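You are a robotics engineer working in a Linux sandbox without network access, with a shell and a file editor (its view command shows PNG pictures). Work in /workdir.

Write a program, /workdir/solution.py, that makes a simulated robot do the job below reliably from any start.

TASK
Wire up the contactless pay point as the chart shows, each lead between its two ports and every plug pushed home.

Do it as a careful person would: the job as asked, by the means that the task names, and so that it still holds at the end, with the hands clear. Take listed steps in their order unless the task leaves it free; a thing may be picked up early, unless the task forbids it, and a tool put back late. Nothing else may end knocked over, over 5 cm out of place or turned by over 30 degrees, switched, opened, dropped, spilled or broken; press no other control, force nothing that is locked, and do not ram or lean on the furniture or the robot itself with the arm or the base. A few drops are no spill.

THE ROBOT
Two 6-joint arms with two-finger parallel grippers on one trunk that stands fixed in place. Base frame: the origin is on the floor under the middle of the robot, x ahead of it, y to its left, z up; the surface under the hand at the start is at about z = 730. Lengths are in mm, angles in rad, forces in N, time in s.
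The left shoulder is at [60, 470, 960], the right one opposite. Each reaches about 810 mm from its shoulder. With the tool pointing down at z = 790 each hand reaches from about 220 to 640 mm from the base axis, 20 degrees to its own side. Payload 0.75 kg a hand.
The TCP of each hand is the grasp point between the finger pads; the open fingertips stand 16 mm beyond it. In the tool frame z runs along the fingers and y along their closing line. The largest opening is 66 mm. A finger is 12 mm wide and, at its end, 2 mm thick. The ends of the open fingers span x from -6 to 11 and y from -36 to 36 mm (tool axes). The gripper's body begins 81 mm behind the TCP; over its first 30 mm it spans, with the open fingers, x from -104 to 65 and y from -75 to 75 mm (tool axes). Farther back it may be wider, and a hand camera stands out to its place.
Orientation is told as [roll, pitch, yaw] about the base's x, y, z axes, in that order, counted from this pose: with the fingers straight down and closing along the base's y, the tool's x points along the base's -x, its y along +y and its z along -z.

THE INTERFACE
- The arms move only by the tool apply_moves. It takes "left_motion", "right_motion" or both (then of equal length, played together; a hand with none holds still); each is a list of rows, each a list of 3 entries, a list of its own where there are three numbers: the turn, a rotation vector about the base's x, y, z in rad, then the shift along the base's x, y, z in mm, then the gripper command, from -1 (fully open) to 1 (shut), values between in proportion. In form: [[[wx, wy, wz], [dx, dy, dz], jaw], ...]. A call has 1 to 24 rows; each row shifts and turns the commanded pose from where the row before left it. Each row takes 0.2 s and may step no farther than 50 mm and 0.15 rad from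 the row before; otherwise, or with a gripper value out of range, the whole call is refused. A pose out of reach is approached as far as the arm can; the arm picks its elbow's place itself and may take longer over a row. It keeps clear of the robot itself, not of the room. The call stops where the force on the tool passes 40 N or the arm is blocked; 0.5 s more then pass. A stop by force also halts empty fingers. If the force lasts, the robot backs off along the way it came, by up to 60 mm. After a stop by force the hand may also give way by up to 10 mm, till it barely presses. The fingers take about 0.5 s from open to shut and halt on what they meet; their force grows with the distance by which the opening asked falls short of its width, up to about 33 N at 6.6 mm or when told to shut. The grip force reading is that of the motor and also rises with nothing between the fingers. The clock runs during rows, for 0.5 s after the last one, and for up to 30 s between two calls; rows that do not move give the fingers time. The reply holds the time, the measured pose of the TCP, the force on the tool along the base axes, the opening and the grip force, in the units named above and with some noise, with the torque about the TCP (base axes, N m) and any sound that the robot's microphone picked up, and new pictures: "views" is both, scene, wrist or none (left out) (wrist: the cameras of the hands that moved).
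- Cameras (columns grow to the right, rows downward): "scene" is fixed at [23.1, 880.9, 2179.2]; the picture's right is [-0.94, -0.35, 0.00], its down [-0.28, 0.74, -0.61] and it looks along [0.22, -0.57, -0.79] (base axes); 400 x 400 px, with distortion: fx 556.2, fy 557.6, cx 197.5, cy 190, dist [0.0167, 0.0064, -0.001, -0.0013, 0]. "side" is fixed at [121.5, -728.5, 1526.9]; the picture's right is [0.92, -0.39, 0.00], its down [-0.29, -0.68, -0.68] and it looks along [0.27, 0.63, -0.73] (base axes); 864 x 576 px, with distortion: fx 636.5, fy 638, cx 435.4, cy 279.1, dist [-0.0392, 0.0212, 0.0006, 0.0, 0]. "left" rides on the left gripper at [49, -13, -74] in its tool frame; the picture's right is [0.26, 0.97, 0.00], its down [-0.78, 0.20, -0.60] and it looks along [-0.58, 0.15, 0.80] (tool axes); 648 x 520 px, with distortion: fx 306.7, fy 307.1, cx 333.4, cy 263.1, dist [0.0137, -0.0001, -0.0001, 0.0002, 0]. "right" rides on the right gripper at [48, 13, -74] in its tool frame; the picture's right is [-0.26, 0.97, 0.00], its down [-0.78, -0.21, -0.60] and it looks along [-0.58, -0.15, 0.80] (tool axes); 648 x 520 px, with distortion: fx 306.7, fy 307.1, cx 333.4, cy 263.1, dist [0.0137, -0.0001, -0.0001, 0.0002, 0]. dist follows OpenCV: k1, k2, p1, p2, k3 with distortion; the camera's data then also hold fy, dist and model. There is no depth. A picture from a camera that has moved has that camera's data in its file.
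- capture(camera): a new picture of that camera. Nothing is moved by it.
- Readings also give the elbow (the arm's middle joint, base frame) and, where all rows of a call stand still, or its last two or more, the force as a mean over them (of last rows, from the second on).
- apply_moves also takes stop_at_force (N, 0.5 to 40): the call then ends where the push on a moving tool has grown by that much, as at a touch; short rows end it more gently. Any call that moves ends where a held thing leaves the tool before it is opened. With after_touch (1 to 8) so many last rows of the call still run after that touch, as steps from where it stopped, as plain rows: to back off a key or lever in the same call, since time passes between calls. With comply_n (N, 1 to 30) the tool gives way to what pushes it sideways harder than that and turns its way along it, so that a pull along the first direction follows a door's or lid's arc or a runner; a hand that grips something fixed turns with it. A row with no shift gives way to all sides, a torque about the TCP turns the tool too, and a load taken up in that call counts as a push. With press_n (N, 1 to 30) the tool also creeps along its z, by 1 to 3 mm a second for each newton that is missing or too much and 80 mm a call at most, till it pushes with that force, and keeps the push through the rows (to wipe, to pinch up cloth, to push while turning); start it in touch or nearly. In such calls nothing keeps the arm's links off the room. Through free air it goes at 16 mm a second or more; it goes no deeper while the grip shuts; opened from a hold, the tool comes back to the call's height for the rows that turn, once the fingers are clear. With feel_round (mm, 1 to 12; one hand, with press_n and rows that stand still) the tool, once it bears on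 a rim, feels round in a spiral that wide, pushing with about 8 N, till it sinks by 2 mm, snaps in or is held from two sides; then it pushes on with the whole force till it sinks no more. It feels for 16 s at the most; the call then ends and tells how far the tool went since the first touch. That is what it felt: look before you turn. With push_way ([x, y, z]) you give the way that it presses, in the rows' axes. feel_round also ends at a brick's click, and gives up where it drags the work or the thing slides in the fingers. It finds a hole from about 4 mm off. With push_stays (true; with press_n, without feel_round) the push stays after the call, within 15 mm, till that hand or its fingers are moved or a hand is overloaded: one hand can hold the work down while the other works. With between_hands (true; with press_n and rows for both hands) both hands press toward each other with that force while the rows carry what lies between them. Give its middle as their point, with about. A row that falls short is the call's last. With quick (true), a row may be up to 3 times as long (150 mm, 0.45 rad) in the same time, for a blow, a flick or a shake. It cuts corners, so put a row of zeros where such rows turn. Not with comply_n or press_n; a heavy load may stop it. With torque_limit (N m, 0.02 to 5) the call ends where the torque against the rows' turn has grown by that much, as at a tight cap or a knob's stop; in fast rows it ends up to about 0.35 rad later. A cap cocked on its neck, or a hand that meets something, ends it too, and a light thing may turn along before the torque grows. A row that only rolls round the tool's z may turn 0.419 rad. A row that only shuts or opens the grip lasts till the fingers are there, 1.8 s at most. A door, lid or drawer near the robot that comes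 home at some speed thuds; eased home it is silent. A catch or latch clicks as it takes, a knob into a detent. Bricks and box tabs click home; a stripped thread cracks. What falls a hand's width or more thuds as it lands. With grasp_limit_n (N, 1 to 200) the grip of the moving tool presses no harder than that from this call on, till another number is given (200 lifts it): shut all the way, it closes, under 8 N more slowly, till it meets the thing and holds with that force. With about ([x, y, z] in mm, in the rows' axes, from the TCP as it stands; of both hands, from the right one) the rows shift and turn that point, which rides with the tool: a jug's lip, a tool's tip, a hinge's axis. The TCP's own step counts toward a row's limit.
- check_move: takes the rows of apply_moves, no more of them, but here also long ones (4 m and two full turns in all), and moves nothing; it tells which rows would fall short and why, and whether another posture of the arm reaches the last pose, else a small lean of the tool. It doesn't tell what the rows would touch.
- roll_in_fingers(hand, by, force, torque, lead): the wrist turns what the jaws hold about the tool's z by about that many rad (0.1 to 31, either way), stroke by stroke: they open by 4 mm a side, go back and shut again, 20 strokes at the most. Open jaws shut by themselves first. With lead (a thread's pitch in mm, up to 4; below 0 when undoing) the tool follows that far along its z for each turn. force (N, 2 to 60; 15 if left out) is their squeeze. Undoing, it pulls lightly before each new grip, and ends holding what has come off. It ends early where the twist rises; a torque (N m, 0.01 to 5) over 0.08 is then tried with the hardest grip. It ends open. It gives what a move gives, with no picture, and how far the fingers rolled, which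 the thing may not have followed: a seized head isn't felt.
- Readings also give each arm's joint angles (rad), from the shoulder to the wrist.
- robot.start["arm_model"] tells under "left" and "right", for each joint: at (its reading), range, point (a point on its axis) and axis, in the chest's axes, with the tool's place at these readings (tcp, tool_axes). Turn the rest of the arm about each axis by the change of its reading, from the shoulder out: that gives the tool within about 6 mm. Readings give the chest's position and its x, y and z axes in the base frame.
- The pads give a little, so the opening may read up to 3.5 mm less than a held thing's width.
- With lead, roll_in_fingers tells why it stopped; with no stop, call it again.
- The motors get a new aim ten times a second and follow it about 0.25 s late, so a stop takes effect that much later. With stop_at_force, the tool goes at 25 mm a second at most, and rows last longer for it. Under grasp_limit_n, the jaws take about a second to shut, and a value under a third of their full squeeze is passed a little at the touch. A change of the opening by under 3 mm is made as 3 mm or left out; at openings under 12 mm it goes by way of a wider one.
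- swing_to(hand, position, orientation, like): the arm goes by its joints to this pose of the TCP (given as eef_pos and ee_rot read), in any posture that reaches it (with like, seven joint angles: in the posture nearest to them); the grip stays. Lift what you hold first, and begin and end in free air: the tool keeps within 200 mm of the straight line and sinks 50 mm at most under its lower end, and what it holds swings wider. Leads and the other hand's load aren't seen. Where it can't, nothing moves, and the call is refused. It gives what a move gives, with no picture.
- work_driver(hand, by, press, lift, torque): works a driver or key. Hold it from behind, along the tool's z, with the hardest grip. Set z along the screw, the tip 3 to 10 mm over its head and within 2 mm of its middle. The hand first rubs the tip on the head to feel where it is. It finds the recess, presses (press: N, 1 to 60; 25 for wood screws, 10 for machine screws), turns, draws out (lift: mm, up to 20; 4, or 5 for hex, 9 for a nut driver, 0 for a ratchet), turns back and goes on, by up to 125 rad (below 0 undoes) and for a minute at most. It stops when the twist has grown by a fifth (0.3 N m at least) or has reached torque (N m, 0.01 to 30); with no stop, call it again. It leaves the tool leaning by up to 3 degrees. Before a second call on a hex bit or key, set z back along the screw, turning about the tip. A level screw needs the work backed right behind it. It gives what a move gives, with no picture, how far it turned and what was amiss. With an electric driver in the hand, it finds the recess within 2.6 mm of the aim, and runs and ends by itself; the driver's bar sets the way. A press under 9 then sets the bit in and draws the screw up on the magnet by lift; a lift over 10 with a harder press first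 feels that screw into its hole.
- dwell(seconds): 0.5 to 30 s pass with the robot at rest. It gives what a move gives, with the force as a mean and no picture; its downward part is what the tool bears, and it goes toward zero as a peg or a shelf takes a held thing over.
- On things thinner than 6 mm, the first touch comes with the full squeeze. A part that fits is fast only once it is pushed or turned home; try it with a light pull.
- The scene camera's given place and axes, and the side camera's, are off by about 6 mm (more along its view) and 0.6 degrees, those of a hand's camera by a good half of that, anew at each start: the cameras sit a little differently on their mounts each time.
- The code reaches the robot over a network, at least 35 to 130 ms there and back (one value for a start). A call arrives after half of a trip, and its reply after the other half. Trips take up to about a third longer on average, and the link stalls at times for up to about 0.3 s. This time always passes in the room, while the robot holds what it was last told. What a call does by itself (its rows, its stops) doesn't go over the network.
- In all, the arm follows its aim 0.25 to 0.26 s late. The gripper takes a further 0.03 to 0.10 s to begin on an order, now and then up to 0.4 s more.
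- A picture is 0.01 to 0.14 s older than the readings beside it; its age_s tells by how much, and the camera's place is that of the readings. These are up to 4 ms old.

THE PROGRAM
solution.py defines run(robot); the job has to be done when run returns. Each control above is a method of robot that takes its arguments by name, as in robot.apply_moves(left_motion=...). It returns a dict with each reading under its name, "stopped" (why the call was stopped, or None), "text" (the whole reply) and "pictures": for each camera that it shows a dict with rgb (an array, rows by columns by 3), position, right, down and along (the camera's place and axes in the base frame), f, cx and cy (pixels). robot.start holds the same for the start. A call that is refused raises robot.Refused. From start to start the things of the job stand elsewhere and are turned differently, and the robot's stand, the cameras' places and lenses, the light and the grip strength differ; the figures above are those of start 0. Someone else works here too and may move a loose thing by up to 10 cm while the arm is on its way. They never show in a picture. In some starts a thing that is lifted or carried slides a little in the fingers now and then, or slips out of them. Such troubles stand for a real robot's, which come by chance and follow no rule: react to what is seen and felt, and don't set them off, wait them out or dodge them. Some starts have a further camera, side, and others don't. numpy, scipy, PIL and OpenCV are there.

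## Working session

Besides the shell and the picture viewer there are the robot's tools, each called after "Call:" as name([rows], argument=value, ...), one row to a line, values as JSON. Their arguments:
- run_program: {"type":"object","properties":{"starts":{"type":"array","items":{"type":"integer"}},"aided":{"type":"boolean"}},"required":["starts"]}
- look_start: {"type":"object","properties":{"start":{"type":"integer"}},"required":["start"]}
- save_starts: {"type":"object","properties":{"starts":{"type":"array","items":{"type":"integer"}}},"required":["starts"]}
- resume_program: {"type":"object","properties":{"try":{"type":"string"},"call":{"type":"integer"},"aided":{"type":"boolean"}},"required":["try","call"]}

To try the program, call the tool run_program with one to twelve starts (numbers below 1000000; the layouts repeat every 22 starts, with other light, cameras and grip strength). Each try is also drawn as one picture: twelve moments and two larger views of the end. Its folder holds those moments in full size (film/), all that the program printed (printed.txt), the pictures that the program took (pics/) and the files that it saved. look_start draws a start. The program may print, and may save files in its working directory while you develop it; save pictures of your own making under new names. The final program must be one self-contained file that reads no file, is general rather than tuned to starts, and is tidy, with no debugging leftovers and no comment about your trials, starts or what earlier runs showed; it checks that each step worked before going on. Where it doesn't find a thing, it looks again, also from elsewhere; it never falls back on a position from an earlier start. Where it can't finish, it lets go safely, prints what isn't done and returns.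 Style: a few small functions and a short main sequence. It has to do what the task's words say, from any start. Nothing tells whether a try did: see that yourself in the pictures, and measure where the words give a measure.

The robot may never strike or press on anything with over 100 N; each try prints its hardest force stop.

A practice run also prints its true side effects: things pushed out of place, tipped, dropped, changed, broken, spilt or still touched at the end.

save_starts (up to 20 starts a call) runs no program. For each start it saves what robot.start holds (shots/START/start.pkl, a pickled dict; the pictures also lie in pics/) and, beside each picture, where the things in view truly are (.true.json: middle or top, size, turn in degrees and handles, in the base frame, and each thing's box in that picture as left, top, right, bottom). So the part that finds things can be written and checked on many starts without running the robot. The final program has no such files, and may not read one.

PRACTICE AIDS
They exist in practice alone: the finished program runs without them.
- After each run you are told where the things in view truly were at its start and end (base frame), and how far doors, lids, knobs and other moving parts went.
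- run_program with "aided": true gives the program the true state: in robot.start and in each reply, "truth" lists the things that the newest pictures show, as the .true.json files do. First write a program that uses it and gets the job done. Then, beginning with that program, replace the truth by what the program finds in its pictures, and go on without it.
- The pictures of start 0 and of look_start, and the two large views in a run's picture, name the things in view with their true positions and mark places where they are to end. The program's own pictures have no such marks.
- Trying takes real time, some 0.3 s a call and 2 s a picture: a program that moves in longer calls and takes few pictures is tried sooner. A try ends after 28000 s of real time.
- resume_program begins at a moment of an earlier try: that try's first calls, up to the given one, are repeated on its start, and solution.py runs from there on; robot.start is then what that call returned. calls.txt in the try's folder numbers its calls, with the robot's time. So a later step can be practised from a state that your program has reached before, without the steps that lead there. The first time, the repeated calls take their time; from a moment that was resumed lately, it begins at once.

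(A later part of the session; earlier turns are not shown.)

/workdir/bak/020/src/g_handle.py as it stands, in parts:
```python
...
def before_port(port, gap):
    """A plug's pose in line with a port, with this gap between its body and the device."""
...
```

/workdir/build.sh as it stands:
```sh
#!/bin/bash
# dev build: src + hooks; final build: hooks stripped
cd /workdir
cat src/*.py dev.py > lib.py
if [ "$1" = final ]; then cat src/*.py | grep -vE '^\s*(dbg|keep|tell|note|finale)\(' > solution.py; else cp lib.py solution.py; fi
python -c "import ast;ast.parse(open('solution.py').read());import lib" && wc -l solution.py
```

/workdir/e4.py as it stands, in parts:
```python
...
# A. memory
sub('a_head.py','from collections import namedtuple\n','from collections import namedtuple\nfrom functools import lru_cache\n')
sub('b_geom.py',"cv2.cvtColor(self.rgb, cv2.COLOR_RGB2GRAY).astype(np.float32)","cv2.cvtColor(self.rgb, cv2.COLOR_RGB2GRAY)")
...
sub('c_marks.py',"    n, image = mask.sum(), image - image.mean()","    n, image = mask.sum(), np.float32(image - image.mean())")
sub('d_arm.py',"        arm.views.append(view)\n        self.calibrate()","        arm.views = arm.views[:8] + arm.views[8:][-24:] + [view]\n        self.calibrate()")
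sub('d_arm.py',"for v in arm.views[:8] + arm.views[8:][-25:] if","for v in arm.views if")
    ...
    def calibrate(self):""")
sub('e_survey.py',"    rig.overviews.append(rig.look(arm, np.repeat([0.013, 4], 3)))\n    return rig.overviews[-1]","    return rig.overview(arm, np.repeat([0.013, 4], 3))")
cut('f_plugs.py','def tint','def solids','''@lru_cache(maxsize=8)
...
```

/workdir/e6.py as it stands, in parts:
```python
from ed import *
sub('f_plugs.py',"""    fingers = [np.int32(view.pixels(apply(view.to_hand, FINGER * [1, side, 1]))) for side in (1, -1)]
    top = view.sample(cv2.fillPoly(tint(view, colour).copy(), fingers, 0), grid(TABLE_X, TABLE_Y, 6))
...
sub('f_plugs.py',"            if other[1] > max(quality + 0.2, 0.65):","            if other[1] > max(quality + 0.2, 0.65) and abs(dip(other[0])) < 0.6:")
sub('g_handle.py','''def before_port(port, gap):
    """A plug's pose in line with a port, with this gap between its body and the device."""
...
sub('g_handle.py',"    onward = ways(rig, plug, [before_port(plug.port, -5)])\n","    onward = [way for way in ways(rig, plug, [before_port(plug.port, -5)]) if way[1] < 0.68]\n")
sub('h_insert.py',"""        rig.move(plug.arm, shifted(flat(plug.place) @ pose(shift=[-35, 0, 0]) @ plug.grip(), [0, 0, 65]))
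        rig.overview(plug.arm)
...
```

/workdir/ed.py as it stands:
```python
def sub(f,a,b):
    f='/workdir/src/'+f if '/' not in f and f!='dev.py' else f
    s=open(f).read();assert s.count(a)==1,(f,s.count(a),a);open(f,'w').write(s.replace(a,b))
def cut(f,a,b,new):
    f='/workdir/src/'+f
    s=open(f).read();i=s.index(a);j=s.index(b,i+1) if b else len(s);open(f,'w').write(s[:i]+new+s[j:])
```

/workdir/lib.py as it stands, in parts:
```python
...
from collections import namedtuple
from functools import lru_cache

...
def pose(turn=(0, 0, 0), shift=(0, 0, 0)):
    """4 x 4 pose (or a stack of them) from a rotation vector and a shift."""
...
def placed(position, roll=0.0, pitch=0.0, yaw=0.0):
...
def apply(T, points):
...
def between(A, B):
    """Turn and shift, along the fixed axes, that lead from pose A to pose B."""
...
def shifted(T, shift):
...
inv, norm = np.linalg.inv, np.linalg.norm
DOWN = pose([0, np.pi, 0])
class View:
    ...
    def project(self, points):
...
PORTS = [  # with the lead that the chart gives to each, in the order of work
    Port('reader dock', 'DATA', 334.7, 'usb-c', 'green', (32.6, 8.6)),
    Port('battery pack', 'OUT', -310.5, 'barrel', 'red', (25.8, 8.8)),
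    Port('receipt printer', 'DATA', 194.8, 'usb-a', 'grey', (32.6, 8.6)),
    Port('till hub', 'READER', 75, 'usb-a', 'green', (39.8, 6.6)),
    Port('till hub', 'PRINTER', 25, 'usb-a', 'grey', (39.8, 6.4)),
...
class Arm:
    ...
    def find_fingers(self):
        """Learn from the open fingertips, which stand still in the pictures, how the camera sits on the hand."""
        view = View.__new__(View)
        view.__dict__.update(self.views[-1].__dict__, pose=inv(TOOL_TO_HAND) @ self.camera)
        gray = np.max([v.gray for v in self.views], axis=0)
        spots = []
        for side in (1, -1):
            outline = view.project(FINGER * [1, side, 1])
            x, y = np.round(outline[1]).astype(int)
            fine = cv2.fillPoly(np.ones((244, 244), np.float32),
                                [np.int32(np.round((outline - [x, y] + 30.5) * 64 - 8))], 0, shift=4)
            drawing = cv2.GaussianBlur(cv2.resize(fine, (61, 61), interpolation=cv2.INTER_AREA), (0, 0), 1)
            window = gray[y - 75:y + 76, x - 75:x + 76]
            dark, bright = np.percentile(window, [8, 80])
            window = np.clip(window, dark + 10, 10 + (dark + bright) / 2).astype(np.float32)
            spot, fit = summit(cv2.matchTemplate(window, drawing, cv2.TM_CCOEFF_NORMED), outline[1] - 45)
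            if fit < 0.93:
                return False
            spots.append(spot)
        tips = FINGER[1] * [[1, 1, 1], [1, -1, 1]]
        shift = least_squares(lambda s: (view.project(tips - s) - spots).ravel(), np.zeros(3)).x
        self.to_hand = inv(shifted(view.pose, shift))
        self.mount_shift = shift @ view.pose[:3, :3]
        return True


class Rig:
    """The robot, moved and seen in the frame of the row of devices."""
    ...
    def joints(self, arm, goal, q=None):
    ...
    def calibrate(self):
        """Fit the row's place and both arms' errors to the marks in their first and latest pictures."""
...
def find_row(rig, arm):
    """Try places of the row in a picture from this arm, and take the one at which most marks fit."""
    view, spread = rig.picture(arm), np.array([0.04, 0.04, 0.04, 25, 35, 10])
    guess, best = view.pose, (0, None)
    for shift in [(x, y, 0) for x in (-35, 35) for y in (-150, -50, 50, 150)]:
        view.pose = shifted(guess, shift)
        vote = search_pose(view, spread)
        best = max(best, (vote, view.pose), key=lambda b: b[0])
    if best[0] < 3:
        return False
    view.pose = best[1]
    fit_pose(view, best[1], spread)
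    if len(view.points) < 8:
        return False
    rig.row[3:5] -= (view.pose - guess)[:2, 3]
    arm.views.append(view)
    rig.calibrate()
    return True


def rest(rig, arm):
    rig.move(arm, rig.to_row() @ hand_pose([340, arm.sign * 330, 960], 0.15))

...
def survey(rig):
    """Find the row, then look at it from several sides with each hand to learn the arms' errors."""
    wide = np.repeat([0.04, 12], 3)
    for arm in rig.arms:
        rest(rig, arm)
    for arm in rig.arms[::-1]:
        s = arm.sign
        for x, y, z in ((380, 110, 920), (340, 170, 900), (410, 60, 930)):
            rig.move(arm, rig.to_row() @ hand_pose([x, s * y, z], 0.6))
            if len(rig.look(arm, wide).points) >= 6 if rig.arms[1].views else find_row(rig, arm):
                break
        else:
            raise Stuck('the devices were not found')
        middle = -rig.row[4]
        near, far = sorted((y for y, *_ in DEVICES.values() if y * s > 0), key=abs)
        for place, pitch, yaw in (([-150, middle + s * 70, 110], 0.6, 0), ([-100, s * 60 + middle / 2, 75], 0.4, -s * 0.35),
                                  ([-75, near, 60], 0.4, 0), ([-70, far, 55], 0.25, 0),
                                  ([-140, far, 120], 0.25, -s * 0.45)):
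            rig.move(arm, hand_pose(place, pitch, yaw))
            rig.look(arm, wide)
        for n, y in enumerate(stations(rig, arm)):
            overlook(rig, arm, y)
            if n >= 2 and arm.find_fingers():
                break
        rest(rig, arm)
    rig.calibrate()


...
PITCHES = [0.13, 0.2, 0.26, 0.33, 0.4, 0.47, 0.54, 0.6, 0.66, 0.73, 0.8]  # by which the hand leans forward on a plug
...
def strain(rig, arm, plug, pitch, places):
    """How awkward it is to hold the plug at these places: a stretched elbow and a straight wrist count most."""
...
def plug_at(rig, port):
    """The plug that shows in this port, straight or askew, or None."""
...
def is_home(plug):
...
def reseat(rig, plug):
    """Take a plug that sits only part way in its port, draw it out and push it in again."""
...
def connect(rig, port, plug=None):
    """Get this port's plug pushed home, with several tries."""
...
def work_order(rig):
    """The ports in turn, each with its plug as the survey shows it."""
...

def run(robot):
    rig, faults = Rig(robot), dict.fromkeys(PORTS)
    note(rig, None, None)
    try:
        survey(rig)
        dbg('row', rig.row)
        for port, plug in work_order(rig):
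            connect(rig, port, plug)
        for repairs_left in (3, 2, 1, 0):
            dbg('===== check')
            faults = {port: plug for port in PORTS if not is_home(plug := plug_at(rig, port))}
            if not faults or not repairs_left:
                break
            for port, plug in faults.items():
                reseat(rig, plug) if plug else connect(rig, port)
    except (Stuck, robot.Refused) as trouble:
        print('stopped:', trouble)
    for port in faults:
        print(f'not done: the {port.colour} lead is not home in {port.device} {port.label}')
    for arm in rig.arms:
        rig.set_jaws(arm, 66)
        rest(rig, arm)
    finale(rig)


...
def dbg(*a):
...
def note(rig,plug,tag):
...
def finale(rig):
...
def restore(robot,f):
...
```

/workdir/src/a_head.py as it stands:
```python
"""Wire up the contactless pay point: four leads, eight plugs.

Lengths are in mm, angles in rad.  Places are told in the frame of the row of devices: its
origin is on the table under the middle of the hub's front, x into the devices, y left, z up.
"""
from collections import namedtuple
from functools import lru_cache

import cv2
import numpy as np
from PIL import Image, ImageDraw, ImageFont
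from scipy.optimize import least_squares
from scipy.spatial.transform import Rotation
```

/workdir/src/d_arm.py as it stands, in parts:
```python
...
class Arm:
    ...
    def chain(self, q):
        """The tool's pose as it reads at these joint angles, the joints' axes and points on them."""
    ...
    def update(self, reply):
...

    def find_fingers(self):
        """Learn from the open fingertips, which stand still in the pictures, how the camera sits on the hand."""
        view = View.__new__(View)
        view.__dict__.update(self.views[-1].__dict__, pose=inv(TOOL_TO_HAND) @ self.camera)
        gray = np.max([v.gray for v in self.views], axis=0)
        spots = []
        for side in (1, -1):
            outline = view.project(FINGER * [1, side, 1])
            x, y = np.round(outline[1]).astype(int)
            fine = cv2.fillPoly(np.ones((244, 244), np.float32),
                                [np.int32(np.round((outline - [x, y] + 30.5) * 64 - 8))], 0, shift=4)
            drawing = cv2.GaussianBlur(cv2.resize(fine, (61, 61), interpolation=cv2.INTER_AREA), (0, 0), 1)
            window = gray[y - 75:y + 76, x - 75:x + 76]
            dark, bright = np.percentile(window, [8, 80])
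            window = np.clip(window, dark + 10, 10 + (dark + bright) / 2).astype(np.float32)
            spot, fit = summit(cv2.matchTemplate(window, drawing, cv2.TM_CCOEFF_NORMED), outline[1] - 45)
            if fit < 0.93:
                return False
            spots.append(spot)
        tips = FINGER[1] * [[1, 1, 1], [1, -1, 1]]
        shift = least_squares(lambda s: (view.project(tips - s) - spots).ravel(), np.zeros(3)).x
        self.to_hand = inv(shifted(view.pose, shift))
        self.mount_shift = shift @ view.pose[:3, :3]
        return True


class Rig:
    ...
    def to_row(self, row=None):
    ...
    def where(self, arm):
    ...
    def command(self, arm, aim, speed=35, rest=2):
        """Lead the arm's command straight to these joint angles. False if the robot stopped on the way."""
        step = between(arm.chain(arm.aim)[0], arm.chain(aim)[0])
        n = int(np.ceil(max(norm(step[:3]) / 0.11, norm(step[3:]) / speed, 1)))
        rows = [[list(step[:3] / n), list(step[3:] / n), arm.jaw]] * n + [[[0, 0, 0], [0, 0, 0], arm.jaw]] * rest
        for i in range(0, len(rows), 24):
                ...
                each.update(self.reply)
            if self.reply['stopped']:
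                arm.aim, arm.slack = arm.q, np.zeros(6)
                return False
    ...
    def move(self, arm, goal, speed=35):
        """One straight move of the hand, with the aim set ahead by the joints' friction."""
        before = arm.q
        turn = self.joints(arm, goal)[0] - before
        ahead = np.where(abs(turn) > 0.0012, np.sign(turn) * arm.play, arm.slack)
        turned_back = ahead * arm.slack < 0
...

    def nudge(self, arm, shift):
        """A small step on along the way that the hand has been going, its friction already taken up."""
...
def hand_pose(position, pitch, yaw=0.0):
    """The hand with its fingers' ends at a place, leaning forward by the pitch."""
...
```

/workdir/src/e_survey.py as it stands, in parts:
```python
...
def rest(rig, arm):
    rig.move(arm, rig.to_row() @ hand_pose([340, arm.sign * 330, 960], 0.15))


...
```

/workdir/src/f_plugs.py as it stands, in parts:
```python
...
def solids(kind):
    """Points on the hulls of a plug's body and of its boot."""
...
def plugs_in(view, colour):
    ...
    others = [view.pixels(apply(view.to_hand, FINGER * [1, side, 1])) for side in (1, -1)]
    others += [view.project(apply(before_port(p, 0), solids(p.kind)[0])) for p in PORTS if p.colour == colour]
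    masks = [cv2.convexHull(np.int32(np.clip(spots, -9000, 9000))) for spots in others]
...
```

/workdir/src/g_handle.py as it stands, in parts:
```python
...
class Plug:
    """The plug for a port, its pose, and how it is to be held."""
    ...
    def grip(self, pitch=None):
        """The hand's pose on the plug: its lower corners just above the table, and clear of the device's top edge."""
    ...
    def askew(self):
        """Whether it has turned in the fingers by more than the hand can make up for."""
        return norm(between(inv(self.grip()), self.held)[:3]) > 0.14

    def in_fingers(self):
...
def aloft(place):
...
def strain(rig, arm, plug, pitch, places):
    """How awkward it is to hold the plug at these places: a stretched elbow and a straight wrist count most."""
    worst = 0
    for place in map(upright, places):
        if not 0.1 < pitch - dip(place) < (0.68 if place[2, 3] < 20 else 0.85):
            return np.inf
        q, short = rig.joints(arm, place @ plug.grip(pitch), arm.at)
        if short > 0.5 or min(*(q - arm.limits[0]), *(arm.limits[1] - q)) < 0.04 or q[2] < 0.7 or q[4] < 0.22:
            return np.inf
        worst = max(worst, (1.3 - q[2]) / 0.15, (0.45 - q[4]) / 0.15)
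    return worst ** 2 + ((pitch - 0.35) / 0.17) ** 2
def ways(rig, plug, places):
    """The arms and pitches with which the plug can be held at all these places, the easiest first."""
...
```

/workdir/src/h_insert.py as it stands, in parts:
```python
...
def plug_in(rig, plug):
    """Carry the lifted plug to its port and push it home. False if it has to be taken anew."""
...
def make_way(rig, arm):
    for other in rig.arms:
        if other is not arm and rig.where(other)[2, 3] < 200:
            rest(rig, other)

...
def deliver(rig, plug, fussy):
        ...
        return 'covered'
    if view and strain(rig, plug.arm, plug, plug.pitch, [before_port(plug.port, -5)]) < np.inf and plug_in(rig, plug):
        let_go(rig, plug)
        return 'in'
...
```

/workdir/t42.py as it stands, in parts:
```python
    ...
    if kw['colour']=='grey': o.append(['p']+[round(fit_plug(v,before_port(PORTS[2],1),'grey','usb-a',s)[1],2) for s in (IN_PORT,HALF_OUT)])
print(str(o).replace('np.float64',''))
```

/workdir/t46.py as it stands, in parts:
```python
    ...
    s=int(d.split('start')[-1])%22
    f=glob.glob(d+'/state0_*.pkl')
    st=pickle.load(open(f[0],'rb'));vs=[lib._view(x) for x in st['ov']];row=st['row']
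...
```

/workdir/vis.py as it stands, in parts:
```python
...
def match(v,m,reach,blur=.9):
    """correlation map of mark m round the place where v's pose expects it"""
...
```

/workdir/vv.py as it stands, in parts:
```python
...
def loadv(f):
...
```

```bash
cd /workdir && ./build.sh >/dev/null; cut -c1-420 runs/022_start73/dev.txt | head -24
```

```text
[[-3.05, -1.82, 0.03, -3.05, -1.83, -3.05], [3.05, 1.22, 3.11, 3.05, 2.2, 3.05]]
##### port 7 call 396
===== red till hub (-119, -250, 33) ('right', 0.66) 
cmd 397 left aim [0.5, -0.21, 2.08, -0.05, 1.12, 0.57] q [0.5, -0.21, 2.05, -0.04, 1.14, 0.57] gap [0.7 0.4 -0.2 -4.3 3.9 -7.2] [6.1 -3.5 0.6] None ["left joints allow a turn about the tool's z of: [3.491, -2.443]", 'stops so far: 1, the hardest at 40 N']
cmd 398 right aim [0.76, 0.21, 2.45, -0.99, -0.02, 1.17] q [0.74, 0.16, 2.45, 0.52, 0.05, -0.34] gap [-0.1 -0.5 0.8 -1.4 4.2 -14.0] [1.6 -0.7 2.9] None ["right hand out of reach, approached as far as the arm can: row 7 (row 7: the arm can't take that pose from this posture; short by 8.0 mm and 0.035 rad)", "right joints allow a turn about the tool's z of: [4.014, -2.793]", 'stops so far: 1, the hardest at 40 N']
  v001 hover
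===== red till hub (-119, -248, 11) ('right', 0.54) 
cmd 400 right aim [0.95, 0.31, 2.28, 0.49, -0.45, 0.14] q [0.78, 0.16, 2.43, 0.56, -0.0, -0.29] gap [21.0 -12.8 -11.7 41.6 96.3 36.3] [-3.4 -4.4 3.5] None ["right hand out of reach, approached as far as the arm can: row 2 (row 2: the arm can't take that pose from this posture; short by 20.0 mm and 0.105 rad)", "right joints allow a turn about the tool's z of: [5.76, -6.283]", 'stops so far: 1, the hardest at 40 N']
  v002 hover
cmd 402 right aim [0.95, 0.31, 2.28, 0.49, -0.45, 0.14] q [0.78, 0.16, 2.43, 0.6, -0.0, -0.33] gap [20.9 -12.7 -11.6 41.0 95.5 35.7] [-2.6 -3.2 2.2] None ["right joints allow a turn about the tool's z of: [5.76, -6.283]", 'stops so far: 1, the hardest at 40 N']
cmd 403 right aim [1.03, 0.61, 2.03, 1.61, -0.75, -0.67] q [0.87, 0.49, 2.23, 2.02, -0.51, -1.36] gap [11.8 -23.4 -6.6 43.9 89.3 28.7] [-12.6 -6.7 22.2] None ["right joints allow a turn about the tool's z of: [4.363, -1.745]", 'stops so far: 1, the hardest at 40 N']
cmd 404 right aim [1.03, 0.6, 1.99, 1.27, -0.54, -0.41] q [0.86, 0.48, 2.24, 2.03, -0.5, -1.37] gap [26.7 -20.6 2.9 46.0 163.6 41.1] [-2.2 -2.3 2.7] stopped in row 3 (right hand): the force on the tool passed its limit at 49 N (the readings are from after the stop); the commanded pose is now the measured one ["right joints allow a turn about the tool's z of: [4.363, -1.571]", 'stops so far: 2, the hardest at 49 N', '
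cmd 405 right aim [0.86, 0.48, 2.24, 2.03, -0.5, -1.37] q [0.85, 0.48, 2.25, 2.02, -0.52, -1.37] gap [1.0 0.3 0.6 -1.1 7.0 -1.7] [-8.8 -8.6 17.6] None ["right joints allow a turn about the tool's z of: [4.363, -1.571]", 'stops so far: 2, the hardest at 49 N']
!near 0.05 [-3.9 -0.2 -1.0 -4.7 -3.0 -1.5]
cmd 407 right aim [0.86, 0.48, 2.24, 2.03, -0.5, -1.37] q [0.85, 0.47, 2.25, 2.02, -0.52, -1.37] gap [0.9 0.3 0.5 -1.1 7.1 -1.7] [-8.4 -8.6 18.8] None ["right joints allow a turn about the tool's z of: [4.363, -1.571]", 'stops so far: 2, the hardest at 49 N']
cmd 408 right aim [0.89, 0.29, 2.28, 2.23, -0.59, -1.58] q [0.89, 0.31, 2.27, 2.22, -0.58, -1.57] gap [-0.4 -0.2 0.1 -1.8 -3.0 4.0] [4.1 4.2 -5.1] None ["right joints allow a turn about the tool's z of: [4.538, -1.396]", 'stops so far: 2, the hardest at 49 N']
cmd 409 right aim [0.89, 0.29, 2.28, 2.23, -0.59, -1.58] q [0.89, 0.31, 2.27, 2.2, -0.58, -1.55] gap [-0.7 0.4 -0.1 -3.3 -3.6 3.5] [1.2 2.3 -0.1] None ["right joints allow a turn about the tool's z of: [4.538, -1.396]", 'stops so far: 2, the hardest at 49 N']
===== red till hub (-123, -250, 10) ('right', 0.54) 
cmd 410 right aim [0.95, 0.24, 2.31, 2.0, -0.38, -1.34] q [0.95, 0.27, 2.3, 1.99, -0.39, -1.33] gap [0.4 -0.2 0.3 -1.2 -1.0 5.4] [3.4 5.4 -3.8] None ["right joints allow a turn about the tool's z of: [4.363, -1.745]", 'stops so far: 2, the hardest at 49 N']
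  v004 hover
cmd 412 right aim [0.95, 0.24, 2.31, 2.0, -0.38, -1.34] q [0.95, 0.27, 2.3, 1.98, -0.38, -1.32] gap [-0.1 -0.1 0.2 -1.2 -2.3 4.8] [3.1 4.9 -3.8] None ["right joints allow a turn about the tool's z of: [4.363, -1.745]", 'stops so far: 2, the hardest at 49 N']
cmd 413 right aim [0.86, 0.47, 2.18, 1.74, -0.32, -1.16] q [0.87, 0.47, 2.19, 1.73, -0.31, -1.13] gap [-0.1 -0.1 0.1 1.9 0.1 1.5] [-3.5 -3.4 3.6] None ["right joints allow a turn about the tool's z of: [4.189, -1.92]", 'stops so far: 2, the hardest at 49 N']
cmd 414 right aim [0.86, 0.48, 2.18, 1.7, -0.31, -1.11] q [0.87, 0.48, 2.19, 1.68, -0.31, -1.09] gap [0.0 0.1 0.0 2.0 -0.3 0.4] [-4.6 -4.1 5.9] None ["right joints allow a turn about the tool's z of: [4.014, -1.92]", 'stops so far: 2, the hardest at 49 N']
cmd 415 right aim [0.86, 0.48, 2.18, 1.7, -0.31, -1.11] q [0.87, 0.48, 2.19, 1.68, -0.31, -1.08] gap [-0.2 0.2 -0.0 1.5 -0.7 -0.6] [0.4 0.7 0.5] None ["right joints allow a turn about the tool's z of: [4.189, -1.92]", 'stops so far: 2, the hardest at 49 N']
```

```bash
cd /workdir && cat > t47.py <<'EOF'
from vv import *
import re
class R: 
    start={};Refused=None
rows=[]
for d in sorted(glob.glob('runs/02[01]*')):
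    rig=lib.restore(R,glob.glob(d+'/state0_*.pkl')[0]);port=None;seen=set()
    for l in open(d+'/dev.txt'):
        if l.startswith('===== check'): break
        if l.startswith('##### port'): port=PORTS[int(l.split()[2])]
        m=re.match(r"===== .*\((-?\d+), (-?\d+), (-?\d+)\) \('(\w+)', ([\d.]+)\) ?(\w*)",l)
        if not m: continue
        x,y,yaw=map(int,m.groups()[:3]);plug=Plug(port,placed([x,y,5],yaw=np.radians(yaw)));arm=rig.arms[m[4]=='right'];p=float(m[5])
        q=lambda P,p=p,arm=arm:rig.joints(arm,P@plug.grip(p),arm.at)[0]
        hov=shifted(plug.place@pose(shift=[-35,0,0]),[0,0,65])
        Ps=(plug.place,aloft(plug.place),hov,aloft(before_port(port,0)),before_port(port,-5))
        w=ways(rig,plug,[before_port(port,-5),plug.place]);new=(w[0][0].side[0],w[0][1]) if w else 'relay'
        old=(m[4][0],p) if not m[6] else 'relay'
        v=[q(P)[4] for P in Ps]
        if min(v)<.3 or (new!=old and ('relay' in (new,old) or new[0]!=old[0] or abs(new[1]-old[1])>.1)):
            print(d[-2:],PORTS.index(port),(x,y,yaw),old,'q5',np.round(v,2),'q3',q(Ps[-1])[2].round(2),'->',new,*(['q5',np.round([q(P,w[0][1],w[0][0])[4] for P in Ps],2),'q3',q(Ps[-1],w[0][1],w[0][0])[2].round(2)] if w and new!=old else []))
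EOF
python - <<'EOF'
import sys;sys.path.insert(0,'/workdir')
from ed import *
sub('g_handle.py',"    for place in map(upright, places):\n","    for place in [*map(upright, places), *map(aloft, places)]:\n")
sub('g_handle.py','''"""How awkward it is to hold the plug at these places:''','''"""How awkward it is to hold the plug at and above these places:''')
EOF
./build.sh && python t47.py
```

```text
1247 solution.py
53 4 (-50, 40, 34) ('r', 0.66) q5 [0.3  0.35 0.33 0.82 0.83] q3 0.98 -> ('r', 0.66)
55 3 (-141, 214, -24) ('l', 0.66) q5 [0.3  0.26 0.28 0.83 0.86] q3 0.91 -> ('l', 0.66)
57 0 (-160, 372, 10) ('l', 0.47) q5 [0.28 0.23 0.26 0.23 0.28] q3 1.92 -> ('l', 0.13) q5 [0.38 0.56 0.55 0.69 0.79] q3 1.61
59 3 (-140, 261, -32) ('l', 0.26) q5 [0.28 0.45 0.43 0.89 1.  ] q3 1.04 -> ('l', 0.26)
60 0 (-156, 372, -2) ('l', 0.13) q5 [0.3  0.49 0.48 0.62 0.71] q3 1.66 -> ('l', 0.13)
60 3 (-160, 256, -2) ('l', 0.54) q5 [0.32 0.29 0.33 0.61 0.62] q3 1.38 -> ('l', 0.26) q5 [0.25 0.41 0.42 0.81 0.91] q3 1.11
62 3 (-117, 280, -24) ('l', 0.6) q5 [0.37 0.2  0.22 0.77 0.75] q3 1.34 -> ('l', 0.26) q5 [0.28 0.45 0.43 0.94 1.03] q3 1.04
62 3 (-116, 277, -7) ('l', 0.33) q5 [0.28 0.43 0.43 0.89 0.95] q3 1.12 -> ('l', 0.33)
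62 3 (-113, 285, -4) ('l', 0.33) q5 [0.29 0.44 0.44 0.89 0.95] q3 1.12 -> ('l', 0.33)
65 3 (-155, 234, -26) ('l', 0.66) q5 [0.33 0.25 0.28 0.86 0.88] q3 0.88 -> ('l', 0.66)
67 3 (-107, 133, -30) ('l', 0.66) q5 [0.22 0.26 0.26 0.84 0.86] q3 0.91 -> ('l', 0.66)
67 7 (-151, -234, 35) ('r', 0.26) q5 [0.27 0.43 0.41 0.85 0.96] q3 1.1 -> ('r', 0.26)
68 3 (-126, 277, -13) ('l', 0.26) q5 [0.22 0.39 0.37 0.8  0.9 ] q3 1.12 -> ('l', 0.26)
71 7 (-136, -241, 20) ('r', 0.26) q5 [0.26 0.43 0.42 0.87 0.95] q3 1.14 -> ('r', 0.26)
73 7 (-119, -250, 33) ('r', 0.66) q5 [0.39 0.23 0.26 0.84 0.82] q3 1.18 -> ('r', 0.66)
```

```bash
cd /workdir && cat > t48.py <<'EOF'
from vv import *
class R: 
    start={};Refused=None
rig=lib.restore(R,'runs/021_start73/state7_396.pkl');arm=rig.arms[1]
np.set_printoptions(precision=2,suppress=True)
print(arm.q,arm.aim,arm.at)
for yaw,p in ((33,.66),(11,.54),(11,.33),(33,.33)):
  plug=Plug(PORTS[7],placed([-119,-250,5.9],yaw=np.radians(yaw)))
  for nm,P in (('grasp',plug.place),('aloft',aloft(plug.place)),('hover',shifted(plug.place@pose(shift=[-35,0,0]),[0,0,65])),('port',before_port(plug.port,-5))):
    print(yaw,p,nm,*rig.joints(arm,P@plug.grip(p),arm.at),'|',*rig.joints(arm,P@plug.grip(p)))
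  print([(p,round(strain(rig,arm,plug,p,[before_port(plug.port,-5),plug.place]),1)) for p in PITCHES])
EOF
python t48.py | sed 's/np.float64//g' | cut -c1-220
```

```text
[ 0.5  -0.21  2.06 -0.08  1.17  0.53] [ 0.51 -0.2   2.06 -0.09  1.17  0.55] [ 0.94  0.45  1.05 -0.    1.66  0.94]
33 0.66 grasp [ 0.76  0.51  2.32 -2.83  0.39  2.99] 0.005648795984151125 | [ 0.76  0.51  2.32  0.31 -0.34 -0.15] 0.019360506723050678
33 0.66 aloft [ 0.76  0.32  2.34 -2.57  0.23  2.72] 0.013906186520680144 | [ 0.73  0.3   2.32 -0.97 -0.02  1.13] 27.174435057211518
33 0.66 hover [ 0.78  0.22  2.47 -2.57  0.26  2.74] 0.008315330548349813 | [ 0.75  0.19  2.45 -0.98 -0.02  1.16] 30.565086431866064
33 0.66 port [ 0.98  0.93  1.18 -0.8   0.82  1.48] 0.0031747220372104644 | [ 0.98  0.93  1.18 -0.8   0.82  1.48] 0.0083986124926127
[(0.13, inf), (0.2, inf), (0.26, (12.2)), (0.33, (7.9)), (0.4, inf), (0.47, inf), (0.54, inf), (0.6, inf), (0.66, (5.5)), (0.73, inf), (0.8, inf)]
11 0.54 grasp [ 0.86  0.52  2.19 -1.59  0.35  2.18] 0.003009395234632083 | [ 0.86  0.52  2.19 -1.59  0.35  2.18] 0.0035359899908438395
11 0.54 aloft [ 0.86  0.35  2.2  -1.14  0.38  1.71] 0.017009286112211832 | [ 0.86  0.35  2.2  -1.14  0.38  1.71] 0.0011116059380199457
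11 0.54 hover [ 0.93  0.26  2.3  -1.15  0.41  1.78] 0.007701828432800398 | [ 0.93  0.26  2.3  -1.15  0.41  1.78] 0.013273786807132003
11 0.54 port [ 0.94  0.95  1.09 -0.59  0.88  1.28] 0.0019442733241430183 | [ 0.94  0.95  1.09 -0.59  0.88  1.28] 0.0038819073651120807
[(0.13, inf), (0.2, inf), (0.26, (12.2)), (0.33, (7.9)), (0.4, (5.1)), (0.47, (3.7)), (0.54, (3.1)), (0.6, (3.3)), (0.66, (4.0)), (0.73, inf), (0.8, inf)]
11 0.33 grasp [ 0.79  0.52  2.06 -0.59  0.36  1.13] 0.0010130315982656733 | [ 0.79  0.52  2.06 -0.59  0.36  1.13] 0.0031554683744446504
11 0.33 aloft [ 0.79  0.37  2.06 -0.42  0.49  0.94] 0.0018634315510924477 | [ 0.79  0.37  2.06 -0.42  0.49  0.94] 0.005592759677441163
11 0.33 hover [ 0.85  0.28  2.17 -0.46  0.49  1.04] 0.0002946298064490093 | [ 0.85  0.28  2.17 -0.46  0.49  1.04] 0.007825446848732064
11 0.33 port [ 0.89  1.02  0.88 -0.3   1.07  1.01] 0.0007602857922950887 | [ 0.89  1.02  0.88 -0.3   1.07  1.01] 0.007605790099644065
[(0.13, inf), (0.2, inf), (0.26, (12.2)), (0.33, (7.9)), (0.4, (5.1)), (0.47, (3.7)), (0.54, (3.1)), (0.6, (3.3)), (0.66, (4.0)), (0.73, inf), (0.8, inf)]
33 0.33 grasp [ 0.73  0.5   2.1  -0.24  0.24  0.37] 0.0028175096361157457 | [ 0.73  0.5   2.1  -0.24  0.24  0.37] 0.005078863658211707
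33 0.33 aloft [ 0.72  0.35  2.1  -0.14  0.39  0.27] 0.0013171858986009005 | [ 0.72  0.35  2.1  -0.14  0.39  0.27] 0.00566566976393495
33 0.33 hover [ 0.74  0.24  2.23 -0.17  0.37  0.31] 0.0021623810870834747 | [ 0.74  0.24  2.23 -0.17  0.37  0.31] 0.0017068675736487127
33 0.33 port [ 0.89  1.02  0.88 -0.3   1.07  1.01] 0.0007602857922950887 | [ 0.89  1.02  0.88 -0.3   1.07  1.01] 0.007605790099644065
[(0.13, inf), (0.2, inf), (0.26, (12.2)), (0.33, (7.9)), (0.4, inf), (0.47, inf), (0.54, inf), (0.6, inf), (0.66, (5.5)), (0.73, inf), (0.8, inf)]
```

```bash
cd /workdir && python - <<'EOF'
import sys;sys.path.insert(0,'/workdir')
from ed import *
sub('g_handle.py',"""        if short > 0.5 or min(*(q - arm.limits[0]), *(arm.limits[1] - q)) < 0.04 or q[2] < 0.7 or q[4] < 0.22:
            return np.inf
""","""        if short > 0.5 or min(*(q - arm.limits[0]), *(arm.limits[1] - q)) < 0.04:
            return np.inf
        if q[2] < 0.7 or q[4] < 0.22 or abs(q[3]) > 2:  # the last: the wrist would pass through its straight posture
            return np.inf
""")
EOF
sed -i "s/if min(v)<.3 or/if max(abs(q(P)[3]) for P in Ps)>1.7 or/; s/'q5',np.round(v,2),/'q4',np.round([q(P)[3] for P in Ps[:3]],1),'q5',np.round(v[:3],2),/" t47.py; ./build.sh && python t47.py
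```

```text
1249 solution.py
55 3 (-141, 214, -24) ('l', 0.66) q4 [-2.1 -1.6 -1.7] q5 [0.3  0.26 0.28] q3 0.91 -> ('l', 0.6) q5 [0.24 0.24 0.26 0.86 0.9 ] q3 0.85
57 0 (-160, 372, 10) ('l', 0.47) q4 [-2.2 -1.3 -1.2] q5 [0.28 0.23 0.26] q3 1.92 -> ('l', 0.13) q5 [0.38 0.56 0.55 0.69 0.79] q3 1.61
59 7 (-209, -173, 26) ('r', 0.66) q4 [-2.  -1.6 -1.6] q5 [0.4  0.36 0.39] q3 0.99 -> ('r', 0.66)
60 3 (-160, 256, -2) ('l', 0.54) q4 [-2.  -1.4 -1.4] q5 [0.32 0.29 0.33] q3 1.38 -> ('l', 0.26) q5 [0.25 0.41 0.42 0.81 0.91] q3 1.11
62 3 (-117, 280, -24) ('l', 0.6) q4 [-2.9 -2.5 -2.4] q5 [0.37 0.2  0.22] q3 1.34 -> ('l', 0.26) q5 [0.28 0.45 0.43 0.94 1.03] q3 1.04
63 7 (-102, -211, 15) ('r', 0.66) q4 [-1.8 -1.4 -1.4] q5 [0.33 0.34 0.36] q3 0.98 -> ('r', 0.66)
65 3 (-155, 234, -26) ('l', 0.66) q4 [-2.4 -1.9 -2. ] q5 [0.33 0.25 0.28] q3 0.88 -> relay
73 7 (-119, -250, 33) ('r', 0.66) q4 [-2.8 -2.6 -2.6] q5 [0.39 0.23 0.26] q3 1.18 -> ('r', 0.33) q5 [0.24 0.39 0.37 0.98 1.07] q3 0.88
```

```bash
cd /workdir && cat > e7.py <<'EOF'
from ed import *
sub('d_arm.py',"""        before = arm.q
        turn = self.joints(arm, goal)[0] - before
""","""        before, arm.aim = arm.q, arm.q + arm.slack
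        turn = self.joints(arm, goal)[0] - before
""")
sub('d_arm.py',"""            if self.reply['stopped']:
""","""            dbg('!reach', self.reply['text'][self.reply['text'].find('out of reach'):][:160].replace('\\n', ' ')) if 'out of reach' in self.reply['text'] else 0
            if self.reply['stopped']:
""")
sub('d_arm.py',"    def nudge(",'''    def swing(self, arm, goal):
        """Swing the empty hand to a pose by its joints, into a posture like the one it began with."""
        q = self.joints(arm, goal, arm.at)[0]
        tool = arm.chain(q)[0] @ DOWN
        self.reply = self.robot.swing_to(hand=arm.side, position=list(tool[:3, 3]), like=list(np.insert(q, 2, 0)),
                                         orientation=list(Rotation.from_matrix(tool[:3, :3]).as_euler('xyz')))
        arm.update(self.reply)
        arm.aim, arm.slack = arm.q, np.zeros(6)

    def nudge(''')
sub('d_arm.py',"    def find_fingers(",'''    def flipped(self):
        """Whether the wrist has turned over."""
        return self.q[4] < 0 or abs(self.q[3]) > 2.6

    def find_fingers(''')
sub('e_survey.py',"""    rig.move(arm, rig.to_row() @ hand_pose([340, arm.sign * 330, 960], 0.15))
""","""    place = rig.to_row() @ hand_pose([340, arm.sign * 330, 960], 0.15)
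    if arm.flipped():
        dbg('!flipped', arm.q)
        rig.move(arm, shifted(rig.where(arm), [0, 0, max(200 - rig.where(arm)[2, 3], 0)]))
        rig.swing(arm, place)
    rig.move(arm, place)
""")
sub('h_insert.py',"""    for other in rig.arms:
        if other is not arm and rig.where(other)[2, 3] < 200:
""","""    \"\"\"Get ready to work with this arm.\"\"\"
    for other in rig.arms:
        if other.flipped() or other is not arm and rig.where(other)[2, 3] < 200:
""")
sub('g_handle.py','''        """Whether it has turned in the fingers by more than the hand can make up for."""
        return norm(between(inv(self.grip()), self.held)[:3]) > 0.14
''','''        """Whether it has turned in the fingers by more than the hand can make up for, or hangs by its very top."""
        gap = self.grip() @ self.held
        return norm(between(np.eye(4), gap)[:3]) > 0.14 or gap[2, 3] < 1 - self.height / 2
''')
sub('f_plugs.py',"view.project(apply(before_port(p, 0), solids(p.kind)[0]))","view.project(apply(before_port(p, 0), np.vstack(solids(p.kind))))")
sub('h_insert.py',"""    if view and strain(rig, plug.arm, plug, plug.pitch, [before_port(plug.port, -5)]) < np.inf and plug_in(rig, plug):
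""","""    reaches = strain(rig, plug.arm, plug, plug.pitch, [before_port(plug.port, -5)]) < np.inf
    if view and reaches and plug_in(rig, plug):
""")
EOF
python e7.py && ./build.sh && grep -h "^watch" -A1 runs/02[01]*/dev.txt | grep -c slid; python - <<'EOF'
import sys,glob;sys.path.insert(0,'/workdir')
from vv import *
# how far below its nominal place does the held plug hang at the last watch before a push?
import re
out=[]
for d in sorted(glob.glob('/workdir/runs/02[01]*')):
    L=open(d+'/dev.txt').read().split('\n');cur=None
    for i,l in enumerate(L):
        m=re.match(r"===== .*\('(\w+)', ([\d.]+)\)",l)
        if m: pitch=float(m[2])
        if l.startswith('##### port'): port=PORTS[int(l.split()[2])]
        if 'watched' in l: cur=l.split()[0]
        if l.startswith('OUTCOME'):
            v,kw=loadv(f'{d}/{cur}_watch.pkl');plug=Plug(port,None)
            held=inv(v.pose@v.to_hand)@kw['place'];g=plug.grip(pitch)@held
            out.append((round(g[2,3]+plug.height/2,1),round(g[0,3],1),d[-2:],port.kind,l.split()[-2]))
print(len(out),str(sorted(out)[:10]).replace('np.float64',''))
EOF
```

```text
1271 solution.py
17
179 [((-3.9), (4.4), '73', 'rj45', 'jammed'), ((1.8), (12.8), '73', 'barrel', 'home'), ((1.9), (-2.9), '60', 'usb-c', 'home'), ((2.5), (0.2), '57', 'usb-a', 'home'), ((2.6), (0.3), '62', 'usb-a', 'home'), ((2.9), (-0.2), '59', 'usb-a', 'home'), ((3.2), (0.9), '58', 'usb-c', 'home'), ((3.3), (0.1), '53', 'usb-c', 'home'), ((3.6), (-0.1), '71', 'usb-c', 'home'), ((3.7), (-1.1), '73', 'usb-a', 'home')]
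```

```bash
cd /workdir && cat > e8.py <<'EOF'
from ed import *
cut('h_insert.py','def run(robot):',None,'''def check_and_repair(rig):
    """Look at every port and mend what is not home, till all is well. Gives the ports that stay faulty."""
    for rounds_left in (3, 2, 1, 0):
        dbg('===== check')
        faults = {port: plug for port in PORTS if not is_home(plug := plug_at(rig, port))}
        if not faults or not rounds_left:
            return list(faults)
        for port, plug in faults.items():
            if plug:
                reseat(rig, plug)
            else:
                connect(rig, port)


def run(robot):
    rig, faults = Rig(robot), PORTS
    note(rig, None, None)
    if survey(rig):
        dbg('row', rig.row)
        for port, plug in work_order(rig):
            connect(rig, port, plug)
        faults = check_and_repair(rig)
    else:
        print('the devices were not found')
    for arm in rig.arms:
        rest(rig, arm)
    for port in faults:
        print(f'not done: the {port.colour} lead is not home in {port.device} {port.label}')
    finale(rig)
''')
sub('e_survey.py',"            raise Stuck('the devices were not found')\n","            return False\n")
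sub('e_survey.py','''    rig.calibrate()


class Stuck(Exception):
    """A step cannot be finished."""
''','''    rig.calibrate()
    return True
''')
sub('e_survey.py','''to learn the arms' errors."""''','''to learn the arms' errors. False if unseen."""''')
sub('d_arm.py',"""        self.reply = self.robot.swing_to(hand=arm.side, position=list(tool[:3, 3]), like=list(np.insert(q, 2, 0)),
                                         orientation=list(Rotation.from_matrix(tool[:3, :3]).as_euler('xyz')))
        arm.update(self.reply)
""","""        with suppress(self.robot.Refused):
            self.reply = self.robot.swing_to(hand=arm.side, position=list(tool[:3, 3]), like=list(np.insert(q, 2, 0)),
                                             orientation=list(Rotation.from_matrix(tool[:3, :3]).as_euler('xyz')))
        arm.update(self.reply)
""")
sub('a_head.py',"from functools","from contextlib import suppress\nfrom functools")
EOF
python e8.py && ./build.sh && cat > t49.py <<'EOF'
from vv import *
class R: 
    start={};Refused=None
done=set()
for d in sorted(glob.glob('runs/02[01]*')):
    rig=lib.restore(R,glob.glob(d+'/state0_*.pkl')[0]);key=(round(rig.row[3]/50),round(rig.row[4]/50))
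    if key in done: continue
    done.add(key);o=f'{rig.row[3]:.0f},{rig.row[4]:.0f}: '
    for port in PORTS:
        plug=Plug(port,None);w=ways(rig,plug,[before_port(port,-5)])
        o+=' '.join(f"{a.side[0]}{min(p for b,p in w if b is a)}-{max(p for b,p in w if b is a)}" for a in rig.arms if any(b is a for b,_ in w))+' | '
    print(o)
EOF
python t49.py
cp lib.py solution.py && cat >> solution.py <<'EOF'

def run(robot):
    rig=restore(robot,'/workdir/runs/021_start73/state7_396.pkl')
    for a in rig.arms:
        a.update(robot.start);a.aim=a.q;a.jaw=-1.;dbg(a.q)
    connect(rig,PORTS[7])
    dbg(check_and_repair(rig))
    for a in rig.arms: rest(rig,a)
    finale(rig)
EOF
```

```text
1274 solution.py
482,-5: l0.13-0.66 | r0.13-0.66 | l0.13-0.8 | l0.13-0.8 | l0.26-0.8 r0.47-0.8 | r0.13-0.8 | l0.6-0.8 r0.13-0.8 | r0.13-0.8 | 
541,-54: l0.13-0.8 | r0.13-0.47 | l0.13-0.8 | l0.54-0.8 | r0.47-0.8 | r0.13-0.8 | r0.2-0.8 | r0.13-0.8 | 
545,46: l0.13-0.47 | r0.13-0.8 | l0.13-0.8 | l0.13-0.8 | l0.26-0.8 | r0.13-0.8 | l0.54-0.8 | r0.47-0.8 | 
542,-106: l0.13-0.8 | r0.13-0.4 | l0.13-0.8 | r0.47-0.8 | r0.2-0.8 | r0.13-0.73 | r0.13-0.8 | r0.13-0.8 | 
492,48: l0.13-0.33 | r0.13-0.8 | l0.13-0.8 | l0.13-0.8 | l0.13-0.8 | r0.13-0.8 | l0.26-0.8 r0.6-0.8 | l0.6-0.8 r0.26-0.8 | 
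```

Call:
resume_program(try="021_start73", call=424)

```text
start 73: the program ran to its end; ended at 854 s after 198 calls; force stops 2, the hardest at 40 N; side effects: none; picture: runs/023_start73/film.png
truly, at the start (base frame, mm): green lead middle [299.0, 365.0, 732.0]; green plug middle [416.0, 420.0, 734.0], turned -92.0 degrees; green plug middle [414.0, 304.0, 735.0], turned -92.0 degrees; grey lead middle [295.0, -19.0, 732.0]; grey plug middle [375.0, 87.0, 735.0], turned -62.0 degrees; grey plug middle [424.0, -18.0, 735.0], turned -67.0 degrees; yellow lead middle [294.0, -33.0, 734.0]; yellow plug middle [403.0, 40.0, 736.0], turned -81.0 degrees; yellow plug middle [421.0, -75.0, 736.0], turned -83.0 degrees; red lead middle [304.0, -317.0, 733.0]; red plug middle [371.0, -205.0, 736.0], turned -57.0 degrees; red plug middle [434.0, -303.0, 736.0], turned -57.0 degrees; wiring chart middle [742.0, 40.0, 903.0], turned -92.0 degrees
truly, at the end (base frame, mm): green lead middle [374.0, 249.0, 749.0]; green plug middle [473.0, 380.0, 766.0], turned -90.0 degrees; green plug middle [474.0, 120.0, 766.0], turned -91.0 degrees; grey lead middle [361.0, 152.0, 749.0]; grey plug middle [474.0, 240.0, 766.0], turned -90.0 degrees; grey plug middle [471.0, 70.0, 767.0], turned -90.0 degrees; yellow lead middle [357.0, -61.0, 744.0]; yellow plug middle [468.0, 20.0, 764.0], turned -90.0 degrees; yellow plug middle [476.0, -140.0, 766.0], turned -90.0 degrees; red lead middle [369.0, -148.0, 748.0]; red plug middle [475.0, -30.0, 766.0], turned -90.0 degrees; red plug middle [475.0, -265.0, 765.0], turned -90.0 degrees; column middle [355.0, -435.0, 743.0], turned -90.0 degrees; bell foot middle [440.0, -475.0, 738.0], turned -90.0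 degrees; sea disc middle [350.0, -515.0, 736.0], turned -90.0 degrees; boat hull middle [260.0, -572.0, 743.0], turned -90.0 degrees
```

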